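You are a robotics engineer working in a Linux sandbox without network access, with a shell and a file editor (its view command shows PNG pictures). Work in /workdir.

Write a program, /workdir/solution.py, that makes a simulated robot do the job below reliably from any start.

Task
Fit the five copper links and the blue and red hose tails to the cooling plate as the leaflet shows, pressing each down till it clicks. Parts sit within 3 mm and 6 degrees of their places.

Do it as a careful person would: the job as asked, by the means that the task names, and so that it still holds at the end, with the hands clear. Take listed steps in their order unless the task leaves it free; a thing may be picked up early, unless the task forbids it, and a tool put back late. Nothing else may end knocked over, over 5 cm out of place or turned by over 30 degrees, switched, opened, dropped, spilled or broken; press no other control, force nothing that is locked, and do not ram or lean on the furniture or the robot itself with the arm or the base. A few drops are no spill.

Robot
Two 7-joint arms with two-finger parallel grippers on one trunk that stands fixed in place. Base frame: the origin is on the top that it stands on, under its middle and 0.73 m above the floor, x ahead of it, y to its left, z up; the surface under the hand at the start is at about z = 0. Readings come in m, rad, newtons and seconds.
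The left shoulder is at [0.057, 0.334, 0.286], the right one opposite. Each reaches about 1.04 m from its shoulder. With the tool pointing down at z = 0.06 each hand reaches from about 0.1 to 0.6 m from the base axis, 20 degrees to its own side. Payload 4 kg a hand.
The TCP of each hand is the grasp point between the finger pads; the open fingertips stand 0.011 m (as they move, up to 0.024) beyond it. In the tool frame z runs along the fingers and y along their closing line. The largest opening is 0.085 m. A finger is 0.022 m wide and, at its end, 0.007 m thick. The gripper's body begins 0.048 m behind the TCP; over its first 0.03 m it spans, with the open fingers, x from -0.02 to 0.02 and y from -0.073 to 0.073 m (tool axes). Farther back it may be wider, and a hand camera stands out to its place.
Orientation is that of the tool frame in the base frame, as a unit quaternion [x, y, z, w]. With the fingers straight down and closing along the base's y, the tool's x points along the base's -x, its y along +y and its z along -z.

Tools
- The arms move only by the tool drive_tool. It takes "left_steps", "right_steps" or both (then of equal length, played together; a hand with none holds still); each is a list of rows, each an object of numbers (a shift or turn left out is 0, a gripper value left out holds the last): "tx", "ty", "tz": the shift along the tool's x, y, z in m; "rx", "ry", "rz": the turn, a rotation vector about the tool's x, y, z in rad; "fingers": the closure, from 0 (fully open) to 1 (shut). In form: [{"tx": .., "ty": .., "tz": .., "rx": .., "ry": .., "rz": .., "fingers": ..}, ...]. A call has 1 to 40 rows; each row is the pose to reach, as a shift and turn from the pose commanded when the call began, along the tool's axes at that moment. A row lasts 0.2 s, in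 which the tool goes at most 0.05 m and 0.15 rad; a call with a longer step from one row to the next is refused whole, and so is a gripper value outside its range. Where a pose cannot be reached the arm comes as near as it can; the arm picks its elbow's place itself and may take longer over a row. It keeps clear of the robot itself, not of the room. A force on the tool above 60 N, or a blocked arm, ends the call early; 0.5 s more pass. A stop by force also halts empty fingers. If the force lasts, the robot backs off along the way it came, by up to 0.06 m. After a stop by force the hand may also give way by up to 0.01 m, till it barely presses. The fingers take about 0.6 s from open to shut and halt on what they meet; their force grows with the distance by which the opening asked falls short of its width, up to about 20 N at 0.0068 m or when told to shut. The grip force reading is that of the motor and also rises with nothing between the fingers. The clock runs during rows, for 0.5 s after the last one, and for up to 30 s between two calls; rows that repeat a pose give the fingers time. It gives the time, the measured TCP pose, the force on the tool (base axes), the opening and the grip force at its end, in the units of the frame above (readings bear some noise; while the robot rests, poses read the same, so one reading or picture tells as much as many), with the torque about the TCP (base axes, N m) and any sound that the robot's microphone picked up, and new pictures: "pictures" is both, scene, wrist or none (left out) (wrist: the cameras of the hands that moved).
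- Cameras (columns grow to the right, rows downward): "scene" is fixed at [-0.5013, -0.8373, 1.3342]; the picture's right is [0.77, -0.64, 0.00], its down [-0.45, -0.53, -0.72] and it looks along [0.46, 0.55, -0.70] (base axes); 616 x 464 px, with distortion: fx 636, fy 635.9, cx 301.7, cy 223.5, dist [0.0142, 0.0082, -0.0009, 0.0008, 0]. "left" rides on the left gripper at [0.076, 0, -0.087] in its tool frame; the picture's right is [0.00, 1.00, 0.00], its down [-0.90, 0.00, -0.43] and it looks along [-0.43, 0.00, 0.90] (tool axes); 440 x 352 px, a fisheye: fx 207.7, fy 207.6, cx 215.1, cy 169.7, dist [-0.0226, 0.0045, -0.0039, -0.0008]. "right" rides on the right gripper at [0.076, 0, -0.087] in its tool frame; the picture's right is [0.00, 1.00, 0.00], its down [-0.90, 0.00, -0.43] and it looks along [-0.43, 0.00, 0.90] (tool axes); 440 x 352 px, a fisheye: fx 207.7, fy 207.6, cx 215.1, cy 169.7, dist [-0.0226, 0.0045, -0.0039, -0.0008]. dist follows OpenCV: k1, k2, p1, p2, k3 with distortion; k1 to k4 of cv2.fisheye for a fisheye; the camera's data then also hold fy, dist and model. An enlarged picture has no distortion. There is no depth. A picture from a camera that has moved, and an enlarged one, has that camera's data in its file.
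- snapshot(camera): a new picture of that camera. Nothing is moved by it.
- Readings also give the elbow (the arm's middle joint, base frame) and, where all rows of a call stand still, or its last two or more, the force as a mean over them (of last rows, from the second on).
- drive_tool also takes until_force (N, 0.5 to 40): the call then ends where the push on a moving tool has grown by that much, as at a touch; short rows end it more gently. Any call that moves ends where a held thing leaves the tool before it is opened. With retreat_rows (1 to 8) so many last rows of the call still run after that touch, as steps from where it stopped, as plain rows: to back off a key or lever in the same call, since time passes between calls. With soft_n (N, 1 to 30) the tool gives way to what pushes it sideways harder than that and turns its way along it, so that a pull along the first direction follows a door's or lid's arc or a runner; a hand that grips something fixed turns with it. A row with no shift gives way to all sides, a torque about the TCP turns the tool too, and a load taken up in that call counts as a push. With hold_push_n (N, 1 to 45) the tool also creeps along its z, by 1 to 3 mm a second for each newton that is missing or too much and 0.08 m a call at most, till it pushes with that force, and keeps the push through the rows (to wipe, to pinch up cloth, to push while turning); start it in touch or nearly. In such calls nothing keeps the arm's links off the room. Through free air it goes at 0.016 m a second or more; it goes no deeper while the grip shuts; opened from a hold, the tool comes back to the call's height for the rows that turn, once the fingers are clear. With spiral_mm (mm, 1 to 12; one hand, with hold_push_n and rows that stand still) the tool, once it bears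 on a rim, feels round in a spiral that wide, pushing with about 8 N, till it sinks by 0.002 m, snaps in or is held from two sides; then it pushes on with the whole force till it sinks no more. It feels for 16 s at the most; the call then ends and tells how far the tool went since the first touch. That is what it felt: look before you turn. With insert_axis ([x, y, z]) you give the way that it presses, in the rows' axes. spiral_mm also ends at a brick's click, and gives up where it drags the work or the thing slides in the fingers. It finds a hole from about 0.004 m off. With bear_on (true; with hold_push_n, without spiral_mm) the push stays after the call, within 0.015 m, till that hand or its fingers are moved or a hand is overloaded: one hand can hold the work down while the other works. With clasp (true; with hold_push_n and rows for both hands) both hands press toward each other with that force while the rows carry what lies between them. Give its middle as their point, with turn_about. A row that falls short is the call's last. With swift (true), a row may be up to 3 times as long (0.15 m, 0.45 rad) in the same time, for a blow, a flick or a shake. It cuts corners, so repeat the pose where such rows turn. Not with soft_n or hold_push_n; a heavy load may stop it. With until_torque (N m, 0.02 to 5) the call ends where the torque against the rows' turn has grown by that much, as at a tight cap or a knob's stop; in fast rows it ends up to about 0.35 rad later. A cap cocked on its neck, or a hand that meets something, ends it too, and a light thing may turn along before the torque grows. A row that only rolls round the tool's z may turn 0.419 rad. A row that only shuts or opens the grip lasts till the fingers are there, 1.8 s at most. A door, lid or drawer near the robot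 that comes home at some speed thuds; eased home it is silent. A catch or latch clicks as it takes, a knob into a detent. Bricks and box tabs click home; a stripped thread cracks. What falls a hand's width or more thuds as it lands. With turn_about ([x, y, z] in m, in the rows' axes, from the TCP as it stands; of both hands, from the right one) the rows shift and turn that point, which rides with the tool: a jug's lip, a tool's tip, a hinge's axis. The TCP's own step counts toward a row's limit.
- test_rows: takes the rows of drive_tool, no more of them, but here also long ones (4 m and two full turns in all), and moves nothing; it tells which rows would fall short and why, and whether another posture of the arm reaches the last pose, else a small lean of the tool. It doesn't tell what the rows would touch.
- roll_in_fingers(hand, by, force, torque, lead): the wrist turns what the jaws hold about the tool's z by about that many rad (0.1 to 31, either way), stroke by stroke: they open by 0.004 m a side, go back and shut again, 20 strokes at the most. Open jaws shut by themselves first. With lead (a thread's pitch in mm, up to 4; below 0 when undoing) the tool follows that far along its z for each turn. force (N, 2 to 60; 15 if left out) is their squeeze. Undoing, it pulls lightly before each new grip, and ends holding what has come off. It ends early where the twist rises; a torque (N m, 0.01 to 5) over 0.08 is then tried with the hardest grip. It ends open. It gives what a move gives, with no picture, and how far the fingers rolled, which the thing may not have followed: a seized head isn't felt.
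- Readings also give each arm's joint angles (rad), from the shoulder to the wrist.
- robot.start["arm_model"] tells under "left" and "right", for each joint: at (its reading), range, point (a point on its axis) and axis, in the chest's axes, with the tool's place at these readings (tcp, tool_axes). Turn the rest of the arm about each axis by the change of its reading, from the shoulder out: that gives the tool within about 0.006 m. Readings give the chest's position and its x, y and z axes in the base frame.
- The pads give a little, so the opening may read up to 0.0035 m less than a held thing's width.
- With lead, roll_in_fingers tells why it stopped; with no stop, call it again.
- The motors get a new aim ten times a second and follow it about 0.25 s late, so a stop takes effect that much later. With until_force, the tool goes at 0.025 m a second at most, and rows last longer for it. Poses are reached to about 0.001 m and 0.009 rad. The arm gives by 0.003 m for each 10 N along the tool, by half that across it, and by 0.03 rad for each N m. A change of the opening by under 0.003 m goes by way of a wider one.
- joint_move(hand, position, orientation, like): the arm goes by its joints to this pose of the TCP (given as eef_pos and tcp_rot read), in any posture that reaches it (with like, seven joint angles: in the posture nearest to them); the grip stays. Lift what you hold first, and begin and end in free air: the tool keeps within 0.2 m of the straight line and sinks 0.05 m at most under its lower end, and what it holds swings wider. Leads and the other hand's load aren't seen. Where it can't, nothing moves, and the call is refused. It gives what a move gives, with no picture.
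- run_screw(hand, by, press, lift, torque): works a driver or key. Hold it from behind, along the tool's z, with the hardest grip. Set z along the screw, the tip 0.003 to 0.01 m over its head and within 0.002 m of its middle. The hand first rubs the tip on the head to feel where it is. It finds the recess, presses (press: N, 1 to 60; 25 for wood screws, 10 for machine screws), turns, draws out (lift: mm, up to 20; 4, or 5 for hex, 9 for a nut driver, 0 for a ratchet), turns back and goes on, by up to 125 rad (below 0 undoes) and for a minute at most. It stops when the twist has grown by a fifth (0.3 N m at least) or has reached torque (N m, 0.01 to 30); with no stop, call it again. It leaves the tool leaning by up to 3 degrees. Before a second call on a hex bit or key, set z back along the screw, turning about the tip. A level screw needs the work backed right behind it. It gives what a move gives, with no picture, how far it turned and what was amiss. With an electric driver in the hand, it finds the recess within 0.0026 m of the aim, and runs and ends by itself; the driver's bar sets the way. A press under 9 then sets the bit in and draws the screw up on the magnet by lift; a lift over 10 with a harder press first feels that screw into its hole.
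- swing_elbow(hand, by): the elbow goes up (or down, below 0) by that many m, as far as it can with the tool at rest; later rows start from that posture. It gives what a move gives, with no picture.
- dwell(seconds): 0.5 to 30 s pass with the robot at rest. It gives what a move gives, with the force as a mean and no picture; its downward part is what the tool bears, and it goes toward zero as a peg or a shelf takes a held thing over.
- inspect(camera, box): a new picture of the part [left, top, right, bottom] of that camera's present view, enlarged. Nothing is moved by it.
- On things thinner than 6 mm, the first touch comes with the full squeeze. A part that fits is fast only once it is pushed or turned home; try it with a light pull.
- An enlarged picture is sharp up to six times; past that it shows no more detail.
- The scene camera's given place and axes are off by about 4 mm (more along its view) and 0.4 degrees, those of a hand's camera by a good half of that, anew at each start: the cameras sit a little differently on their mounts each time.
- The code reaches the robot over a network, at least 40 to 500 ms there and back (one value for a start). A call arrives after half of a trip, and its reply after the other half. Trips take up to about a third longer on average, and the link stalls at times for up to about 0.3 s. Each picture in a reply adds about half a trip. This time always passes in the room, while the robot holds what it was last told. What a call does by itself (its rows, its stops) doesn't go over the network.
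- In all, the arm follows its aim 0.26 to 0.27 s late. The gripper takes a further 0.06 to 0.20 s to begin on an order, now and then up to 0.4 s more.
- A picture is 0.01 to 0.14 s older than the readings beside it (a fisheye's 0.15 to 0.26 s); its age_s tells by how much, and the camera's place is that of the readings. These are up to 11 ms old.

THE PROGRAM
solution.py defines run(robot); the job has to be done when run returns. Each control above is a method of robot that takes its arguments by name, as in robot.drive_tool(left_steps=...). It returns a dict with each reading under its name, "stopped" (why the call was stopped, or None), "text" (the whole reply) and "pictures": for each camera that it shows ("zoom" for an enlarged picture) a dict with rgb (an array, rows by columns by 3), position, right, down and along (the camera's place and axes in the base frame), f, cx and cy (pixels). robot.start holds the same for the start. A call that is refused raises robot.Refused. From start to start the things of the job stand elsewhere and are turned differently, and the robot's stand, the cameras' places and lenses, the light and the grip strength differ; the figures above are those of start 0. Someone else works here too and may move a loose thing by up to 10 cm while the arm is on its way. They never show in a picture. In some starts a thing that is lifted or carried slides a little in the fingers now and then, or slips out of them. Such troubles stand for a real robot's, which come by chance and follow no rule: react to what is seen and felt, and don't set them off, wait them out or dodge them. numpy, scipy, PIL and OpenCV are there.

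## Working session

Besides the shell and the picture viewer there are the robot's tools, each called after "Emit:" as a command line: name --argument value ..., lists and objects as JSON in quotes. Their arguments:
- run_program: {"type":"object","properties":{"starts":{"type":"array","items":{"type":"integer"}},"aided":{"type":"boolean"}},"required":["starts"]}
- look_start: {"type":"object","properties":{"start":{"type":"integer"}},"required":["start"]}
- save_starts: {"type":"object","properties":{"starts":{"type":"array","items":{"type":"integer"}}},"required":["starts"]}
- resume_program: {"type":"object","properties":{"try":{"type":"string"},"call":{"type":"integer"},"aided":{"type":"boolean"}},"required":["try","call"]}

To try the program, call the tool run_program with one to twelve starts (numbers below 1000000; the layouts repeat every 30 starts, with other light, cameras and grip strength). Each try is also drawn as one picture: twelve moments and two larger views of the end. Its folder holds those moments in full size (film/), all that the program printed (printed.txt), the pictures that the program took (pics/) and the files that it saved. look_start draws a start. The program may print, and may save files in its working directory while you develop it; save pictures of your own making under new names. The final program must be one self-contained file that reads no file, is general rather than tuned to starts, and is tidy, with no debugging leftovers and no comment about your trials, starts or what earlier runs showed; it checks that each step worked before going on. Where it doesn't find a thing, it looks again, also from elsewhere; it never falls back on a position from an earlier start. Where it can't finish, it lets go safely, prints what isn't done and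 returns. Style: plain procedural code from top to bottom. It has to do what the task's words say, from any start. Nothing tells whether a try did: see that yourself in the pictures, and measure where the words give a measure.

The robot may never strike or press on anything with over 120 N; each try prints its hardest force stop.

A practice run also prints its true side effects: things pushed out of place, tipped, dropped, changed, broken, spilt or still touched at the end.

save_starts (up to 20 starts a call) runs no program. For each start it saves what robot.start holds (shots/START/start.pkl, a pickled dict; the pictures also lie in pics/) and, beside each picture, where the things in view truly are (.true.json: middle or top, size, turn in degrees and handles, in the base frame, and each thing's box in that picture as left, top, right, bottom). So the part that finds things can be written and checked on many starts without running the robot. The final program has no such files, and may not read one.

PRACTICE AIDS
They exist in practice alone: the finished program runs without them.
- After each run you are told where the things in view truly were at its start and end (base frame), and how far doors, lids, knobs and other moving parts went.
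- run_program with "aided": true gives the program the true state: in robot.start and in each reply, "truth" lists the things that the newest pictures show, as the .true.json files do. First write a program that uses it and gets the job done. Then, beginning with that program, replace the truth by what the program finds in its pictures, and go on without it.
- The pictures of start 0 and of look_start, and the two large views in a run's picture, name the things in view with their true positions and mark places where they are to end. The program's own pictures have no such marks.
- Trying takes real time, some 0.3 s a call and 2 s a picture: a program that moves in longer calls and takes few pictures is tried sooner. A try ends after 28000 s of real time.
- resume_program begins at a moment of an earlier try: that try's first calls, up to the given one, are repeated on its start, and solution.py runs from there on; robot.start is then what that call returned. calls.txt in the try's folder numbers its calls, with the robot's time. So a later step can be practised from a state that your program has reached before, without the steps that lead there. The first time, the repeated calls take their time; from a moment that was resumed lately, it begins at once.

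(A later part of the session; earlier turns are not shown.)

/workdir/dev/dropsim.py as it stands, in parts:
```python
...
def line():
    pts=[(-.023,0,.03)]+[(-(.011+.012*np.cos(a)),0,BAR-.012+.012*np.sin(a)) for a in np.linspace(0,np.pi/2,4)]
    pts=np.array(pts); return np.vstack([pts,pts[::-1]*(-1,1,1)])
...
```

```bash
cd /workdir && sed -n 1,420p solution.py
```

```text
"""Fit five copper links and two hose tails to the cooling plate, in the leaflet's order.

The hand cameras find the plate and the parts: a drawn model of each is fitted to the colours in
the pictures. For each step a grip is planned on a height map of the table. The part is gripped,
measured again in the fingers, pressed till it clicks and tried with a light pull. A part that lies
or is hemmed in is first stood up in the open; one that slips out is looked for anew.

A pose is a 4 x 4 matrix and lengths are in metres. A part's frame has its origin under the
sockets, z up the sockets and x along a link's bar. The plate's frame lies on its face, with x away
from the robot and y toward the blue mark.
"""
from functools import cache
from itertools import combinations, product
from types import SimpleNamespace

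import cv2
import numpy as np
from numpy.linalg import inv, norm
from scipy import ndimage
from scipy.optimize import least_squares
from scipy.spatial.transform import Rotation

PITCH = 0.046           # between the stubs of a row, and between a link's sockets
ROW = 0.034             # from the plate's middle to a row of stubs
STUB_TOP = 0.0232       # height of the stubs over the plate's face
SEAT = 0.0057           # height of a fitted part over the plate's face
FACE_HEIGHT = 0.0488    # height of the plate's face over the table
MARK_RADIUS = 0.017     # of the blue and red marks
TUBE = 0.0047           # radius of a link's tube
BAR = 0.0545            # height of a link's bar
TAIL = 0.0525           # length of a hose tail
BARB = 0.01             # width of a hose tail's barb
SOCKET = 0.0196         # width of a socket
MARKS = {"blue": (ROW, 2.5 * PITCH, 0), "red": (ROW, -2.5 * PITCH, 0)}
STUBS = np.array([(x, (k - 2.5) * PITCH, 0) for x in (-ROW, ROW) for k in range(6)])
LEAFLET_STEPS = [
    ("far left link", "link", ROW, PITCH),
    ("far right link", "link", ROW, -PITCH),
    ("blue hose tail", "blue", ROW, 2.5 * PITCH),
    ("red hose tail", "red", ROW, -2.5 * PITCH),
    ("near left link", "link", -ROW, 2 * PITCH),
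    ("near middle link", "link", -ROW, 0),
    ("near right link", "link", -ROW, -2 * PITCH),
]

HANDS = ("left", "right")
SIDE = {"left": 1, "right": -1}
OTHER = {"left": "right", "right": "left"}
CRUISE = 0.21           # height at which an empty hand travels
CLEARANCE = 0.025       # kept under a carried part
APPROACH = 0.06         # length of the straight way in and out along the fingers

# A grip costs less the more of these margins the hand keeps from the things round it.
MARGINS = (-0.0015, 0.0015, 0.003, 0.006, 0.01, 0.015)
MARGIN_COSTS = np.array([np.inf, 13, 6, 3, 1.2, 0.4, 0])
MAP_CORNER, MAP_STEP, MAP_SIZE = (-0.2, -0.8), 0.0015, (750, 1070)
COLOUR = {"copper": 0, "brass": 1, "red": 2, "blue": 3}


# ---------------------------------------------------------------- geometry

def frame(at=(0, 0, 0), turn=(0, 0, 0)):
    """Pose from a place and a rotation vector."""
    pose = np.eye(4)
    pose[:3, :3] = Rotation.from_rotvec(turn).as_matrix()
    pose[:3, 3] = at
    return pose


def apply(pose, points):
    return np.asarray(points) @ pose[:3, :3].T + pose[:3, 3]


def rotvec(pose):
    return Rotation.from_matrix(pose[:3, :3]).as_rotvec()


def downward(at, heading, lean=(0, 0, 0)):
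    """Tool pose with the fingers down and the camera toward the heading, then leant over."""
    return frame(at, lean) @ frame(turn=(0, 0, heading)) @ frame(turn=(np.pi, 0, 0))


def heading_of(pose):
    """Bearing of a hand's camera from its fingers, apart from any lean."""
    return np.arctan2(pose[..., 1, 0] + pose[..., 0, 1], pose[..., 0, 0] - pose[..., 1, 1])


def tilt_of(pose):
    """Angle between a frame's z and straight up."""
    return np.arccos(np.clip(pose[..., 2, 2], -1, 1))


def middle_of(pose):
    return apply(pose, (0, 0, 0.03))


def raised(pose, height):
    return frame((0, 0, height)) @ pose


def backed(pose, distance):
    """A tool pose drawn back along the fingers."""
    return pose @ frame((0, 0, -distance))


def ramp(value, zero, one):
    return np.clip((value - zero) / (one - zero), 0, 1)


# ---------------------------------------------------------------- shapes
# A shape is a list of convex pieces, each given as its corner points and its colour.

def ring(middle, radius, axis=(0, 0, 1), count=20):
    angles = np.linspace(0, 2 * np.pi, count, endpoint=False)[:, None]
    return middle + radius * (np.cos(angles) * (0, 1, 0) + np.sin(angles) * np.cross((0, 1, 0), axis))


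def turned(x, *sections):
    """Corner points of a round piece at x, from (height, radius) sections in mm."""
    return np.vstack([ring((x, 0, z / 1000), radius / 1000) for z, radius in sections])


def box(*spans):
    return np.array(list(product(*spans)), float)


def socket_shape(x, sleeve):
    return [(turned(x, (-0.1, 4.2)), None),
            (turned(x, (0, 8), (3.5, 9)), "brass"),
            (turned(x, (3.5, 9.8), (18.4, 9.8)), sleeve),
            (turned(x, (18.4, 9), (27.3, 9), (29.7, 5.2)), "brass")]


def link_shape():
    shape, bar, bend = [], [], 0.012
    for side in (-1, 1):
        rings = [ring((side * PITCH / 2, 0, 0.0297), TUBE)]
        for angle in np.linspace(0, np.pi / 2, 4):
            out = np.array([side * np.cos(angle), 0, np.sin(angle)])
            middle = (side * (PITCH / 2 - bend), 0, BAR - bend) + bend * out
            rings.append(ring(middle, TUBE, np.cross((0, 1, 0), out)))
        shape += socket_shape(side * PITCH / 2, None)
        shape += [(np.vstack(pair), "copper") for pair in zip(rings, rings[1:])]
        bar.append(rings[-1])
    return shape + [(np.vstack(bar), "copper")]


def tail_shape(colour):
    return socket_shape(0, colour) + [(turned(0, (29.7, 4.8), (46, 4.9), (52.5, 4.2)), "brass"),
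                                      (turned(0, (52.5, 3.7)), None)]


def plate_shape():
    shape = [(turned(0, (0, 17)) + place, name) for name, place in MARKS.items()]
    for stub in STUBS:
        shape += [(turned(0, (1, 9), (5, 9)) + stub, "brass"),
                  (turned(0, (5, 5), (23, 5)) + stub, "brass")]
    return shape


def placed(shape, pose):
    return [(apply(pose, points), colour) for points, colour in shape]


def corners(shape):
    return np.vstack([points for points, _ in shape])


def fingertip(width):
    """How far the fingertips stand beyond the TCP at an opening."""
    return 0.024 - 0.93 * (0.057 - np.sqrt(0.057 ** 2 - (width / 2 - 0.005) ** 2))


def finger_shape(width):
    tip, inner = fingertip(width), width / 2
    sections = [box((-x, x), (inner, outer), (z,)) for x, outer, z in [
        (0.011, inner + 0.007, tip), (0.011, inner + 0.008, tip - 0.008),
        (0.012, inner + 0.013, tip - 0.015), (0.014, inner + 0.02, tip - 0.038),
        (0.02, inner + 0.031, tip - 0.051), (0.02, 0.073, -0.055), (0.02, 0.073, -0.09)]]
    return [(np.vstack(pair) * (1, side, 1), None)
            for pair in zip(sections, sections[1:]) for side in (-1, 1)]


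@cache
def hand_points(width, opening):
    """Points over the whole hand, with the room that the fingers take as they shut on a width."""
    pieces = [points + (0, 0, fingertip(width) - fingertip(opening)) for points, _ in finger_shape(opening)]
    pieces += [box((-0.023, 0.023), (-0.075, 0.075), (-0.08, -0.05)),
               box((0.02, 0.1), (-0.027, 0.027), (-0.125, -0.07)),
               box((0, 0.085), (-0.048, 0.048), (-0.175, -0.135))]
    lines = [np.linspace(a, b, int(norm(a - b) / 0.006) + 2) for points in pieces for a, b in combinations(points, 2)]
    points = np.vstack(pieces + lines + [ring((0, 0, z), 0.049) for z in np.arange(-0.35, -0.075, 0.01)])
    cell = np.where(points[:, 2:] > -0.04, 0.004, 0.012)
    return points[np.unique(np.floor(points / cell), axis=0, return_index=True)[1]]


def kit_shape():
    """The table, the board with its lip, the plate's body and the leaflet, in the plate's frame."""
    boxes = [box((-2, 2), (-2, 2), (-FACE_HEIGHT,)),
             box((-0.1, 0.16), (-0.36, 0.36), (0.012 - FACE_HEIGHT,)),
             box((0.152, 0.16), (-0.36, 0.36), (0.036 - FACE_HEIGHT,)),
             box((-0.06, 0.06), (-0.145, 0.145), (0,))]
    boxes += [box((0.2 + z / 2, 0.4), (-0.3, 0.3), (z - FACE_HEIGHT,)) for z in np.arange(0.01, 0.28, 0.01)]
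    boxes += [box((0.21 + z, 0.4), (-0.55, 0.55), (z - FACE_HEIGHT,)) for z in np.arange(0.02, 0.15, 0.02)]
    return [(points, None) for points in boxes]


def robot_shape(job):
    """The feet of the arms and the mast between them."""
    feet = [ring((*job.shoulder[hand][:2], 0.16), 0.047) for hand in HANDS]
    mast = [box((-0.1, 0.075), (-0.025, 0.025), (0.105,)), ring((0, 0, 0.06), 0.05), ring((0, 0, 0.3), 0.025)]
    return [(points, None) for points in feet + mast]


def relief(shape):
    """Map of the heights of a shape, seen from above."""
    heights = np.zeros(MAP_SIZE, np.float32)
    for points, _ in sorted(shape, key=lambda piece: piece[0][:, 2].max()):
        cells = np.round((points[:, :2] - MAP_CORNER) / MAP_STEP * 16).astype(np.int32)
        cv2.fillConvexPoly(heights, cv2.convexHull(cells[:, ::-1].copy()), points[:, 2].max(), cv2.LINE_8, 4)
    return heights


def look_up(grid, corner, step, points):
    """Values of a grid at the cells nearest to the points."""
    cells = np.rint((points[..., :len(corner)] - corner) / step).astype(np.int32)
    return grid[tuple(np.clip(cells[..., k], 0, grid.shape[k] - 1) for k in range(len(corner)))]


def height_over(heights, points):
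    return points[..., 2] - look_up(heights, MAP_CORNER, MAP_STEP, points)


KIT_SHAPE = kit_shape()
SHAPES = {"link": link_shape(), "blue": tail_shape("blue"), "red": tail_shape("red")}
PLATE_SHAPE = plate_shape()


# ---------------------------------------------------------------- pictures

def given_pose(picture):
    pose = np.eye(4)
    pose[:3] = np.c_[picture["right"], picture["down"], picture["along"], picture["position"]]
    return pose


def project(lens, pose, points):
    """Pixels of base frame points for a camera at the pose."""
    seen = (np.asarray(points) - pose[:3, 3]) @ pose[:3, :3]
    if lens.get("model") == "fisheye":
        radius = np.hypot(seen[..., 0], seen[..., 1]) + 1e-9
        angle = np.minimum(np.arctan2(radius, seen[..., 2]), 1.5)
        scale = angle * np.polyval([*lens["dist"][::-1], 1], angle * angle) / radius
    else:
        scale = 1 / np.maximum(seen[..., 2], 1e-3)
    focal = (lens["f"], lens.get("fy", lens["f"]))
    return seen[..., :2] * scale[..., None] * focal + (lens["cx"] - 0.5, lens["cy"] - 0.5)


def camera_pose(job, view):
    """A view's camera pose, with the error of its mount taken out."""
    return given_pose(view) @ job.correction[view["hand"]]


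def sample(image, pixels):
    """Image values at a two-dimensional array of pixels; zero outside."""
    return cv2.remap(image, pixels.astype(np.float32), None, cv2.INTER_LINEAR)


def white_balance(views):
    """Gains that make the bright surfaces of the work area grey."""
    pixels = np.vstack([view["rgb"][20:200, 110:330].reshape(-1, 3) for view in views]) + 1.0
    pixels = pixels[pixels.max(1) < 245]
    pixels = pixels[pixels.sum(1) > np.percentile(pixels.sum(1), 60)]
    return (1 / np.median(pixels / pixels.mean(1, keepdims=True), 0)).astype(np.float32)


def colours(job, view, pale=0.0):
    """How much each pixel looks like copper, brass, red and blue; pale admits blurred ones."""
    rgb = view["rgb"] * job.gain[view["hand"]]
    hue, _, bright = cv2.split(cv2.cvtColor(rgb, cv2.COLOR_RGB2HSV))
    hue = (hue + 60) % 360 - 60
    vivid = (bright - rgb.min(2)) / (bright + 12) + pale
    return np.dstack([
        ramp(hue, 9, 15) * ramp(hue, 33, 27) * ramp(vivid, 0.28, 0.48),
        ramp(hue, 29, 36) * ramp(hue, 75, 62) * ramp(vivid, 0.42, 0.58),
        ramp(hue, -35, -20) * ramp(hue, 15, 9) * ramp(vivid, 0.28, 0.48),
        ramp(hue, 200, 210) * ramp(hue, 260, 245) * ramp(vivid, 0.28, 0.48),
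    ])


def colour_cloud(job, views, corner, size, step):
    """A grid of points and, for each, the colours on which the wide views agree."""
    points = np.moveaxis(np.indices(size), 0, -1) * step + corner
    flat = points.reshape(size[0], -1, 3)
    total, count = 0, 0.05
    for view in views:
        pixels = project(view, camera_pose(job, view), flat)
        weight = sample(view["clear"], pixels) * (0.3 / norm(flat - view["position"], axis=2)) ** 3
        total += sample(np.sqrt(view["colours"]), pixels) * weight[..., None]
        count += weight
    return points, np.moveaxis(total / count[..., None], -1, 0).reshape(4, *size) ** 2


def prepare_wide(job, view):
    """Add the colours of small things, and the mask of what the fingers do not hide."""
    view["colours"] = cv2.morphologyEx(colours(job, view, 0.12), cv2.MORPH_TOPHAT,
                                       np.ones((31, 31), np.uint8))
    rows, columns = np.indices(view["rgb"].shape[:2])
    across, down = (columns - view["cx"]) / view["f"], (rows - view["cy"]) / view["f"]
    free = (down < 0.12) | ((abs(across) < 0.26) & (down < 0.5))
    view["clear"] = (free & (np.hypot(across, down) < 1.0)).astype(np.float32)


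# ---------------------------------------------------------------- the plate

def find_plate(job, views):
    """Rough pose of the plate from its blue and red marks, or None."""
    step = 0.002
    points, cloud = colour_cloud(job, views, (0.1, -0.45, FACE_HEIGHT), (250, 450, 1), step)
    radius = norm(np.indices((27, 27)) - 13, axis=0) * step
    mark = (radius > 0.009) & (radius < MARK_RADIUS)
    around = (radius > 0.02) & (radius < 0.026)
    peaks = []
    for name in MARKS:
        match = cv2.filter2D(cloud[COLOUR[name], ..., 0], -1, mark / mark.sum() - around / around.sum())
        best = (match == ndimage.maximum_filter(match, 15)) & (match > 0.2)
        peaks.append(list(zip(match[best], points[best, 0])))
    pairs = [(a + b, blue, red) for (a, blue), (b, red) in product(*peaks)
             if abs(norm(blue - red) - 5 * PITCH) < 0.015]
    if not pairs:
        return None
    _, blue, red = max(pairs, key=lambda pair: pair[0])
    yaw = np.arctan2(red[0] - blue[0], blue[1] - red[1])
    return frame((blue + red) / 2, (0, 0, yaw)) @ frame((-ROW, 0, 0))


def mark_pixel(job, view, name):
    """Pixel of the middle of a round mark, from a circle fitted to its rim, or None."""
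    rgb = view["rgb"] * job.gain[view["hand"]]
    tint = rgb[..., 0 if name == "red" else 2] - rgb[..., 1]
    pose = camera_pose(job, view)
    angles = np.linspace(0, 2 * np.pi, 90, endpoint=False)
    rays = np.c_[np.cos(angles), np.sin(angles), 0 * angles]
    middle = apply(job.plate, MARKS[name])
    for width in (0.008, 0.006, 0.004, 0.003):
        radii = MARK_RADIUS + np.linspace(-width, width, 61)
        strip = sample(tint, project(view, pose, middle + rays[:, None] * radii[:, None]))
        inside, outside = np.percentile(strip[:, :20], 60), np.median(strip[:, -10:])
        if inside - outside < 15:
            return None
        share = ramp((strip - outside) / (inside - outside), 0.25, 0.75)
        share = np.maximum.accumulate(share[:, ::-1], axis=1)
        rim = radii[0] + 2 * width * share.mean(1)
        circle = least_squares(lambda c: rays[:, :2] @ c[:2] + c[2] - rim, (0, 0, MARK_RADIUS),
                               loss="cauchy", f_scale=width / 20, x_scale=1e-3)
        middle = middle + (*circle.x[:2], 0)
    if np.mean(abs(circle.fun) < 0.0004) < 0.55:
        return None
    return project(view, pose, middle)


def calibrate(job, views):
    """Refine the plate's pose and both cameras' mounts together; true if the views agree."""
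    seen = [(view, name, mark_pixel(job, view, name)) for view in views for name in MARKS]
    seen = [entry for entry in seen if entry[2] is not None]

    def unpack(x):
        mounts = {"left": frame(x[4:7], x[7:10]), "right": frame(x[10:13], x[13:16])}
        return job.plate @ frame(x[:3], (0, 0, x[3])), mounts

    def misfit(x):
        plate, mounts = unpack(x)
        off = [project(view, given_pose(view) @ mounts[view["hand"]], apply(plate, MARKS[name])) - pixel
               for view, name, pixel in seen]
        return np.r_[np.ravel(off) / 0.2, x[4:] / np.tile(np.repeat([0.003, 0.005], 3), 2)]

    if any(sum(entry[0]["hand"] == hand for entry in seen) < 6 for hand in HANDS):
        return False
    best = least_squares(misfit, np.zeros(16), loss="soft_l1", x_scale=1e-3)
    job.plate, job.correction = unpack(best.x)
    return np.median(abs(best.fun[:-12])) < 3


# ---------------------------------------------------------------- fitting a shape to pictures

def draw(job, view, shape, solid=False):
    """Picture of a shape's four colours, or of its outline if solid, as the view would see it."""
    image = np.zeros(view["colours"].shape, np.uint8)
    if not shape:
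        return image
    pose = camera_pose(job, view)
    points = corners(shape)
    ends = np.cumsum([0] + [len(points) for points, _ in shape])
    pixels = np.rint(np.clip(project(view, pose, points), -5000, 5000) * 16).astype(np.int32)
    distance = np.add.reduceat(norm(points - pose[:3, 3], axis=1), ends[:-1]) / np.diff(ends)
    ahead = np.minimum.reduceat((points - pose[:3, 3]) @ pose[:3, 2], ends[:-1]) > 0.01
    for k in np.argsort(-distance):
        if ahead[k]:
            paint = [255 * (solid or shape[k][1] == name) for name in COLOUR]
            cv2.fillConvexPoly(image, cv2.convexHull(pixels[ends[k]:ends[k + 1]]), paint, cv2.LINE_8, 4)
    return image


def soften(image, sigma):
    small = cv2.resize(image, None, fx=0.25, fy=0.25, interpolation=cv2.INTER_AREA)
    return cv2.GaussianBlur(small.astype(np.float32), (0, 0), sigma / 4)


def outline(job, view, shape, grow):
    """Mask of the pixels within so many pixels of a shape."""
    outside = 255 - draw(job, view, shape, solid=True)[..., 0]
    return cv2.distanceTransform(outside, cv2.DIST_L2, 3) <= grow


def comparable(job, view, shape, others, grow):
    """Mask, per colour, of the pixels round a shape that neither the fingers nor other things explain."""
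    scene = [(points, "copper") for points, _ in shape] + [(points, None) for points, _ in others]
    shown = (draw(job, view, scene)[..., 0] > 0) | ~outline(job, view, others, 2)
    behind = cv2.dilate(draw(job, view, others), np.ones((5, 5), np.uint8)) > 0
```

```bash
cd /workdir && ls runs/023_start224/film; python3 - <<'E'
import glob, cv2, numpy as np
fs=sorted(glob.glob('runs/023_start224/film/*'))
tiles=[]
for f in fs:
    if not f.endswith(('png','jpg')): continue
    im=cv2.imread(f); 
    h,w=im.shape[:2]
    c=im[int(h*.33):int(h*.75),int(w*.33):int(w*.70)]
    c=cv2.resize(c,(420,360),interpolation=cv2.INTER_CUBIC)
    cv2.putText(c,f.split('/')[-1],(4,14),0,.5,(0,255,255),1)
    for x in range(0,420,60): cv2.line(c,(x,0),(x,360),(255,255,255),1) if 0 else None
    tiles.append(c)
tiles=tiles[:12]
while len(tiles)%4: tiles.append(np.zeros_like(tiles[0]))
cv2.imwrite('/tmp/m224.png',np.vstack([np.hstack(tiles[i:i+4]) for i in range(0,len(tiles),4)]))
ims=[cv2.imread(f) for f in fs if f.endswith(('png','jpg'))]
print([i.shape for i in ims])
E
sed -n 420,860p solution.py
```

```text
00_0s.png
01_26s.png
02_48s.png
03_76s.png
04_111s.png
05_158s.png
06_189s.png
07_237s.png
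08_301s.png
09_374s.png
10_443s.png
11_546s.png
[(400, 640, 3), (400, 640, 3), (400, 640, 3), (400, 640, 3), (400, 640, 3), (400, 640, 3), (400, 640, 3), (400, 640, 3), (400, 640, 3), (400, 640, 3), (400, 640, 3), (400, 640, 3)]
    behind = cv2.dilate(draw(job, view, others), np.ones((5, 5), np.uint8)) > 0
    return (shown & (view["clear"] > 0.5) & outline(job, view, shape, grow))[..., None] & ~behind


def pixels_per_mm(view, point):
    return view["f"] / norm(point - view["position"]) / 1000


def fit_shape(job, shape, guess, views, others, blurs=(3, 1.5, 0.7), trust=0.02, pivot=frame((0, 0, 0.03))):
    """Pose at which the drawn shape best matches the views, and the match (0 to 1) in each.

    The blurs are in mm. Trust is the pull toward the guess, along and about the pivot's axes,
    which settles what the views leave open.
    """
    scales = [pixels_per_mm(view, guess[:3, 3]) for view in views]
    lever = max(30, 400 * np.ptp(corners(shape), axis=0).max())

    def pose_of(x):
        return guess @ pivot @ frame(x[:3] / 1000, x[3:] / lever) @ inv(pivot)

    def drawn(x, masks, blur):
        pieces = placed(shape, pose_of(x))
        return [soften(draw(job, view, pieces) * mask, blur * scale) / (255 * scale)
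                for view, mask, scale in zip(views, masks, scales)]

    x = np.zeros(6)
    for blur in blurs:
        masks = [comparable(job, view, placed(shape, pose_of(x)), others, 3 * blur * scale)
                 for view, scale in zip(views, scales)]
        goal = [soften(view["colours"] * mask, blur * scale) / scale
                for view, mask, scale in zip(views, masks, scales)]

        def misfit(x):
            return np.concatenate([(a - b).ravel() for a, b in zip(drawn(x, masks, blur), goal)])

        for _ in range(6):
            steps = np.eye(6) * blur / 2
            slope = np.array([misfit(x + step) - misfit(x - step) for step in steps]) / blur
            change = np.linalg.solve(slope @ slope.T + trust * np.eye(6), -slope @ misfit(x) - trust * x)
            x += change * min(1, 2 * blur / (norm(change) + 1e-9))
            if norm(change) < blur / 10:
                break
    match = [2 * np.sum(a * b) / (np.sum(a * a + b * b) + 1e-6) * min(1, 4 * a.sum() / (whole.sum() + 1e-6))
             for a, b, whole in zip(drawn(x, masks, blur), goal, drawn(x, [1] * len(views), blur))]
    return pose_of(x), np.array(match)


# ---------------------------------------------------------------- finding the loose parts

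def parts_shape(parts):
    return [piece for part in parts for piece in placed(SHAPES[part.kind], part.pose)]


def known_shape(job, but=None):
    """The plate's marks and stubs, the fitted parts and the loose ones found so far."""
    return placed(PLATE_SHAPE, job.plate) + parts_shape(part for part in job.fitted + job.loose if part is not but)


def follow_plate(job, views, guesses):
    """If the plate has slid on its board, note its new place and that of the parts fitted to it."""
    shape = placed(placed(PLATE_SHAPE, job.plate) + parts_shape(job.fitted), inv(job.plate))
    views = sorted(views, key=lambda view: norm(view["position"] - guesses[-1][:3, 3]))[:4]
    level = np.array([0.02, 0.02, 1000, 1000, 1000, 0.02])
    fits = [fit_shape(job, shape, guess, views, [], (4, 2, 1.2), level) for guess in guesses]
    pose, match = max(fits, key=lambda fit: fit[1].mean())
    if match.mean() > 0.5 and norm(apply(pose, STUBS) - apply(job.plate, STUBS), axis=1).max() > 0.001:
        for part in job.fitted:
            part.pose = pose @ inv(job.plate) @ part.pose
        job.plate = pose


def probes(kind):
    """Groups of points in a part, each with the colour that should be seen there."""
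    brass = np.vstack([ring((0, 0, 0.025), 0.005, count=6), ring((0, 0, 0.001), 0.006, count=3)])
    if kind != "link":
        return [(ring((0, 0, 0.011), 0.007, count=6), kind), (brass, "brass"),
                (box((0,), (0,), (0.034, 0.04, 0.046)), "brass")]
    tube = np.array([(0.005, 0, BAR), (0.013, 0, BAR), (0.02, 0, 0.051), (0.023, 0, 0.044), (0.023, 0, 0.037)])
    return [(points * (side, 1, 1), colour) for side in (-1, 1)
            for points, colour in ((tube, "copper"), (brass + (PITCH / 2, 0, 0), "brass"))]


def search_part(job, cloud, ground, kind, anchor, tilts):
    """Rough pose of a part that has its own colour at the anchor, by a narrowing random search."""
    groups, random, pivot = probes(kind), job.random, np.array([0, 0, 0.03])
    balls = box((-PITCH / 2, PITCH / 2) if kind == "link" else (0,), (0,), (0.01, 0.048))
    radii = np.where(balls[:, 2] < 0.02, 0.01, 0.005)

    def score(places, turns):
        def spread(points):
            return np.einsum("nij,kj->nki", turns.as_matrix(), points - pivot) + places[:, None]
        found = [look_up(cloud[COLOUR[colour]], anchor - 0.06, 0.003, spread(points)).mean(1)
                 for points, colour in groups]
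        gap = np.min(height_over(ground, spread(balls)) - radii, axis=1)
        return np.exp(np.log(np.array(found) + 0.03).mean(0)) / (1 + (gap / 0.015) ** 2)

    count = 2000
    angles = random.uniform((0, tilts[0], 0), (2 * np.pi, tilts[1], 2 * np.pi), (count, 3))
    turns = Rotation.from_euler("ZXZ", np.maximum(angles, 0))
    places = anchor - turns.apply(random.choice(groups[0][0], count) - pivot)
    for noise in (1, 0.8, 0.6, 0.4, 0.3, 0.2):
        best = np.tile(np.argsort(-score(places, turns))[:50], 20)
        places = places[best] + random.normal(0, 0.004 * noise, (len(best), 3))
        turns = Rotation.from_rotvec(random.normal(0, 0.15 * noise, (len(best), 3))) * turns[best]
    best = np.argmax(score(places, turns))
    return frame(places[best], turns[best].as_rotvec()) @ frame(-pivot)


def plumbed(pose):
    """The pose made upright if it nearly is."""
    if tilt_of(pose) > 0.16:
        return pose
    spin = np.arctan2(pose[1, 0] - pose[0, 1], pose[0, 0] + pose[1, 1])
    return frame(middle_of(pose) - (0, 0, 0.03), (0, 0, spin))


def cut_out(job, view, point):
    """The part of a view round a point, brought to a common scale."""
    gain = 1.6 / pixels_per_mm(view, point)
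    shift = 80 - gain * project(view, camera_pose(job, view), point)
    cut = {name: cv2.warpAffine(view[name], np.c_[gain * np.eye(2), shift], (160, 160))
           for name in ("colours", "clear")}
    return dict(view, **cut, f=gain * view["f"], fy=gain * view.get("fy", view["f"]),
                cx=gain * view["cx"] + shift[0], cy=gain * view["cy"] + shift[1])


def unexplained(job, views):
    """The views with the known things left out."""
    return [dict(view, clear=view["clear"] * ~outline(job, view, known_shape(job), 1.5)) for view in views]


def ground_map(job):
    return relief(placed(KIT_SHAPE[:4], job.plate) + known_shape(job))


def anchors(job, views, kind, corner, size):
    """Points in a region that have a kind's own colour and brass close by, the likeliest first."""
    points, cloud = colour_cloud(job, unexplained(job, views), corner, size, 0.006)
    promise = ndimage.gaussian_filter(cloud[COLOUR[probes(kind)[0][1]]], 0.7)
    promise *= ndimage.maximum_filter(cloud[COLOUR["brass"]], 11)
    promise *= abs(height_over(ground_map(job), points) - 0.02) < 0.05
    peaks = (promise == ndimage.maximum_filter(promise, 5)) & (promise > 0.01)
    return points[peaks][np.argsort(-promise[peaks])]


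def identify(job, views, kind, anchor, bands):
    """The part that best explains the colour at an anchor, tried in bands of tilt, with its match."""
    best = SimpleNamespace(kind=kind, pose=frame(anchor - (0, 0, 0.03)), match=0)
    views = [view for view in views
             if sample(view["clear"], project(view, camera_pose(job, view), [[anchor]])).item() > 0.5]
    views = sorted(views, key=lambda view: norm(anchor - view["position"]))[:4]
    if len(views) < 2:
        return best
    cloud = colour_cloud(job, unexplained(job, views), anchor - 0.06, (41, 41, 41), 0.003)[1]
    if cloud[COLOUR[probes(kind)[0][1]], 20, 20, 20] < 0.04:
        return best
    ground, others = ground_map(job), known_shape(job)
    for tilts in bands:
        pose = search_part(job, cloud, ground, kind, anchor, tilts)
        cuts = [cut_out(job, view, middle_of(pose)) for view in views]
        pose, match = fit_shape(job, SHAPES[kind], pose, cuts, others, blurs=(3, 2))
        apart = all(norm(middle_of(pose) - middle_of(part.pose)) > 0.012 for part in job.fitted + job.loose)
        if apart and np.median(match) > best.match:
            best.pose, best.match = plumbed(pose), np.median(match)
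        if best.match > 0.88:
            break
    return best


def missing(job, kind):
    """Whether fewer parts of a kind are known than the leaflet calls for."""
    known = [part.kind for part in job.fitted + job.loose]
    return known.count(kind) < [step[1] for step in LEAFLET_STEPS].count(kind)


def find_parts(job, views):
    """Note the loose parts that the wide views show clearly; returns the doubtful sightings."""
    doubts = []
    for kind in SHAPES:
        for anchor in anchors(job, views, kind, (0, -0.66, 0.002), (105, 220, 22)) if missing(job, kind) else []:
            if not missing(job, kind) or sum(doubt.kind == kind for doubt in doubts) > 7:
                break
            part = identify(job, views, kind, anchor, [(-1.2, 1.9), (1, np.pi)])
            if part.match > 0.85:
                job.loose.append(part)
            elif part.match and all(norm((part.pose - doubt.pose)[:3, 3]) > 0.03 for doubt in doubts):
                doubts.append(part)
    return sorted(doubts, key=lambda part: -part.match)


def find_closely(job, views, kind, point):
    """Note a part of this kind if close views of a spot show one."""
    bands = [(-0.5, 0.8), (0.8, 1.4), (1.4, 1.9), (1.9, 2.5), (2.5, np.pi)]
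    corner = (point[0] - 0.06, point[1] - 0.06, 0.002)
    likeliest = anchors(job, views, kind, corner, (21, 21, 24))[:2]
    parts = [identify(job, views, kind, anchor, bands) for anchor in likeliest]
    job.loose += sorted([part for part in parts if part.match > 0.72], key=lambda part: -part.match)[:1]


# ---------------------------------------------------------------- moving the arms

def tool_pose(job, hand):
    return frame(job.state[hand + "_eef_pos"], Rotation.from_quat(job.state[hand + "_tcp_rot"]).as_rotvec())


def wrist_of(job, hand, pose):
    """The wrist's place from the shoulder, its bearing, and the hand's twist from that bearing."""
    out = pose[..., :3, 3] - 0.31 * pose[..., :3, 2] - job.shoulder[hand]
    bearing = np.arctan2(out[..., 1], out[..., 0])
    return out, bearing, (heading_of(pose) - bearing + np.pi) % (2 * np.pi) - np.pi


def off_shoulder(job, hand, pose):
    """The pose, shifted outward if the wrist would come too near to the shoulder."""
    out = wrist_of(job, hand, pose)[0]
    least = np.sqrt(max(0.252 ** 2 - out[2] ** 2, 0.16 ** 2))
    return frame(out * (1, 1, 0) * max(least / norm(out[:2]) - 1, 0)) @ pose


def route(job, hand, stops, pace=1.0):
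    """Poses along the stops, turning the hand the way round that its last joint allows."""
    poses = []
    for pair in zip(stops, stops[1:]):
        headings = [sum(wrist_of(job, hand, pose)[1:]) for pose in pair]
        first, last = (np.r_[pose[:3, 3], heading, rotvec(pose @ inv(downward((0, 0, 0), heading)))]
                       for pose, heading in zip(pair, headings))
        way = last - first
        count = max(norm(way[:3]) / 0.036, (abs(way[3]) + norm(way[4:])) / 0.135) / pace
        speeds = np.ones(int(count) + 1) if pace > 1 else np.r_[0.4, np.ones(int(count)), 0.6, 0.25]
        for share in np.cumsum(speeds) / speeds.sum():
            at = first + share * way
            poses.append(off_shoulder(job, hand, downward(at[:3], at[3], at[4:])))
    return poses


def rows_for(start, poses, opening=None):
    """Rows for the poses, with turns that run on past half a turn."""
    rows, last = [], np.zeros(3)
    for step in inv(start) @ np.array(poses):
        turn = rotvec(step)
        last = min(turn, turn * (1 - 2 * np.pi / (norm(turn) + 1e-9)), key=lambda turn: norm(turn - last))
        rows.append(dict(zip(("tx", "ty", "tz", "rx", "ry", "rz"), map(float, [*step[:3, 3], *last]))))
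    return rows if opening is None else [dict(row, fingers=1 - opening / 0.085) for row in rows]


def drive(job, hand, poses, opening=None, batch=22, **options):
    """Play the poses, and lift the elbow between batches if it sags; true if nothing stopped the arm."""
    start = tool_pose(job, hand)
    for k in range(0, len(poses), batch):
        _, out, up = job.state[hand + "_elbow"]
        rows = rows_for(start, poses[k:k + batch], opening)
        try:
            if k and abs(out) > 0.54 and up < 0.6:
                job.robot.swing_elbow(hand=hand, by=0.2)
            job.state = job.robot.drive_tool(**{hand + "_steps": rows}, **options)
        except job.robot.Refused:
            return False
        if job.state["stopped"]:
            return False
        start = poses[k:k + batch][-1]
    return True


def move(job, hand, stops, opening=None, **options):
    """Go through the stops and come to rest; true if the last one was reached."""
    poses = route(job, hand, [tool_pose(job, hand)] + stops)
    done = drive(job, hand, poses + poses[-1:] * 3, opening, **options)
    return done and norm((tool_pose(job, hand) - poses[-1])[:3, 3]) < 0.006


def creep(job, hand, goal, force, step=0.005):
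    """Go slowly to a pose close by; true if it got there without meeting the force."""
    start = tool_pose(job, hand)
    way = inv(start) @ goal
    count = int(max(norm(way[:3, 3]) / step, norm(rotvec(way)) / 0.03)) + 1
    poses = [start @ frame(share * way[:3, 3], share * rotvec(way)) for share in np.arange(1, count + 1) / count]
    return drive(job, hand, poses + [goal], until_force=force)


def set_fingers(job, hand, opening):
    drive(job, hand, [tool_pose(job, hand)] * 3, opening)


def cruising(pose):
    return raised(pose, max(CRUISE - pose[2, 3], 0))


def by_joints(job, hand, goal):
    """Go by the joints to a pose, with the elbow up; true if the arm got there."""
    _, bearing, twist = wrist_of(job, hand, goal)
    like = [-SIDE[hand] * bearing, 0.2, 0, 1.9, 0, 1, -SIDE[hand] * twist]
    try:
        job.state = job.robot.joint_move(hand=hand, position=goal[:3, 3].tolist(), like=list(map(float, like)),
                                         orientation=Rotation.from_matrix(goal[:3, :3]).as_quat().tolist())
    except job.robot.Refused:
        return False
    return not job.state["stopped"]


def swing(job, hand, goal):
    """Rise, then swing to a pose in free air; true if the arm got there.

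    A high or twisted arm first sorts itself out before its shoulder, well clear of the shelf.
    """
    here = tool_pose(job, hand)
    if here[2, 3] < CRUISE - 0.02:
        move(job, hand, [cruising(here)])
    if here[2, 3] > 0.27 or abs(job.state[hand + "_joint angles"][2]) > 1.3:
        home = downward((*job.shoulder[hand][:2] + (0.24, 0), CRUISE), wrist_of(job, hand, here)[2])
        move(job, hand, [home])
        by_joints(job, hand, home)
    return by_joints(job, hand, off_shoulder(job, hand, goal))


def park(job, hand, clear_of=()):
    """Put a hand beside the work, where its camera sees the plate, clear of the other hand's poses."""
    side = SIDE[hand]
    taken = [side * backed(pose, back)[1, 3] + 0.28 for pose in clear_of for back in (0, 0.3)]
    place = np.array([job.plate[0, 3] + 0.06, side * min(max([side * job.plate[1, 3] + 0.37] + taken), 0.6), 0.26])
    goal = downward(place, 0, (-0.6 * side, 0, 0))
    if norm(tool_pose(job, hand)[:3, 3] - place) > 0.02 and not swing(job, hand, goal):
        move(job, hand, [cruising(tool_pose(job, hand)), goal])


def within_reach(job, hand, stops, opening):
    """Whether the arm could go through the stops from its present posture."""
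    here = tool_pose(job, hand)
    rows = rows_for(here, route(job, hand, [here] + stops, pace=4), opening)
    try:
        text = job.robot.test_rows(**{hand + "_steps": rows})["text"]
    except job.robot.Refused:
        return False
    return "fall short" not in text


# ---------------------------------------------------------------- looking

def close_view(job, hand, point, radius=0.06):
    """An enlarged picture round a point, with its colours and without the fingers."""
    wide = job.robot.start["pictures"][hand]
    pose = tool_pose(job, hand) @ job.mount[hand]
    size = np.array(wide["rgb"].shape[1::-1])
    half = np.clip(radius / norm(point - pose[:3, 3]) * wide["f"], 37, 150)
    pixel = np.clip(project(wide, pose, point), half, size - half)
    area = [int(value) for value in (*(pixel - half), *(pixel + half))]
    view = dict(job.robot.inspect(camera=hand, box=area)["pictures"]["zoom"], hand=hand)
    view["colours"] = colours(job, view)
    fingers = [piece for side in HANDS
               for piece in placed(finger_shape(job.state[side + "_grip_width"])[:6], tool_pose(job, side))]
    view["clear"] = (~outline(job, view, fingers, 0)).astype(np.float32)
    return view


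def tour(job, hand, poses):
    """Visit the poses with the open hand, and pause at each."""
    park(job, OTHER[hand], poses)
    swing(job, hand, cruising(poses[0]))
    for pose in poses:
        move(job, hand, [pose], 0.085)
        yield


def wide_views(job, hand):
    """Wide pictures of a hand's half of the table, from other places each time."""
    places = np.array([(0.33, 0.47), (0.22, 0.37), (0.21, 0.09), (0.41, 0.05), (0.3, 0.2), (0.41, 0.31)])
    shifts = job.random.uniform(-1, 1, (6, 3)) * (0.03, 0.06, 0.7) * (job.gain is not None)
    places = places * (1, SIDE[hand]) + shifts[:, :2]
    poses = [downward((*place, 0.23), heading) for place, heading in zip(places, shifts[:, 2])]
    return [dict(job.robot.snapshot(camera=hand)["pictures"][hand], hand=hand) for _ in tour(job, hand, poses)]


def spot_views(job, point):
    """Enlarged pictures of a spot from four places round it."""
    hand = "left" if point[1] > job.plate[1, 3] else "right"
    places = point[:2] + np.array([(0, 0.13), (-0.16, 0), (0, -0.13), (0.04, 0)]) * (1, SIDE[hand])
    places = np.clip(places + job.random.uniform(-0.02, 0.02, (4, 2)), (0.15, -0.58), (0.42, 0.58))
    poses = [downward((*place, 0.2), 0) for place in places]
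    return [close_view(job, hand, point, 0.09) for _ in tour(job, hand, poses)]


def plate_views(job, hand):
    """Enlarged pictures of the plate from three sides and from the hand's parking place."""
    middle = job.plate[:3, 3]
    poses = [downward(middle + (-0.01, 0, height), SIDE[hand] * heading)
             for height, heading in [(0.2, 1.4), (0.16, 0), (0.155, -1.57)]]
    views = [close_view(job, hand, middle, 0.14) for _ in tour(job, hand, poses)]
    park(job, hand)
    job.state = job.robot.dwell(seconds=0.6)
    return views + [close_view(job, hand, middle, 0.1)]


def survey(job):
    """Look over the whole table for the plate and the loose parts."""
    views = [view for hand in HANDS for view in wide_views(job, hand)]
    job.gain = job.gain or {hand: white_balance([view for view in views if view["hand"] == hand]) for hand in HANDS}
    for view in views:
        prepare_wide(job, view)
    job.loose, job.in_doubt, plate = [], False, find_plate(job, views)
    if job.calibrated:
        follow_plate(job, views, [job.plate] if plate is None else [job.plate, plate])
    elif plate is not None:
        job.plate = plate
        job.calibrated = calibrate(job, [view for hand in HANDS[::-1] for view in plate_views(job, hand)])
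    doubts = find_parts(job, views) if job.calibrated else []
    for doubt in doubts:
        if missing(job, doubt.kind):
            views = spot_views(job, middle_of(doubt.pose))
            find_closely(job, views, doubt.kind, middle_of(doubt.pose))


# ---------------------------------------------------------------- choosing a grip and a place

def both_ways(*degrees):
    return np.radians(sorted({side * angle for angle in degrees for side in (-1, 1)}))


def pinches(kind):
    """The usual ways to close the pads on a bar, a barb or a socket.

    Each is a frame on the round piece's axis, turned like the tool, then how far the fingertips
    reach beyond it, the piece's width and a cost.
    """
    def pinch(point, roll, spin, pitch):
        return frame(point, (roll, 0, 0)) @ downward((0, 0, 0), spin) @ frame(turn=(0, pitch, 0))

    pitches = both_ways(0, 15, 28, 42)
    if kind == "link":
        for roll, pitch, (depth, cost) in product(both_ways(0, 15, 28, 42, 57, 65, 80, 98, 115, 135), pitches,
                                                  ((0.02, 0), (0.009, 1.5), (0.0045, 3), (0.0025, 4))):
            yield pinch((0, 0, BAR), roll, 0, pitch), depth, 2 * TUBE, cost + 2 * abs(pitch) + 3 * min(abs(roll), 0.8)
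    else:
        for pitch in pitches:
            for tips, cost in ((0.032, 0), (0.04 - 0.005 * abs(pitch), 2)):
                point = (0, 0, tips + 0.008 * np.tan(abs(pitch)))
                yield pinch(point, 0, np.pi / 2, pitch), 0, BARB, cost + 2 * abs(pitch)
        for pitch in both_ways(65, 80, 98, 115):
            depth = (0.006 - 0.011 * abs(np.cos(pitch))) / abs(np.sin(pitch))
            yield pinch((0, 0, 0.044), 0, np.pi / 2, pitch), depth, BARB, 3
    x, spins = (PITCH / 2, np.radians(np.arange(0, 360, 30))) if kind == "link" else (0, [np.pi / 2])
    for spin, pitch in product(spins, both_ways(0, 20, 40, 57, 65, 80, 98, 115, 135, 158, 179)):
        depths = [(0.01, 0.8)]
```

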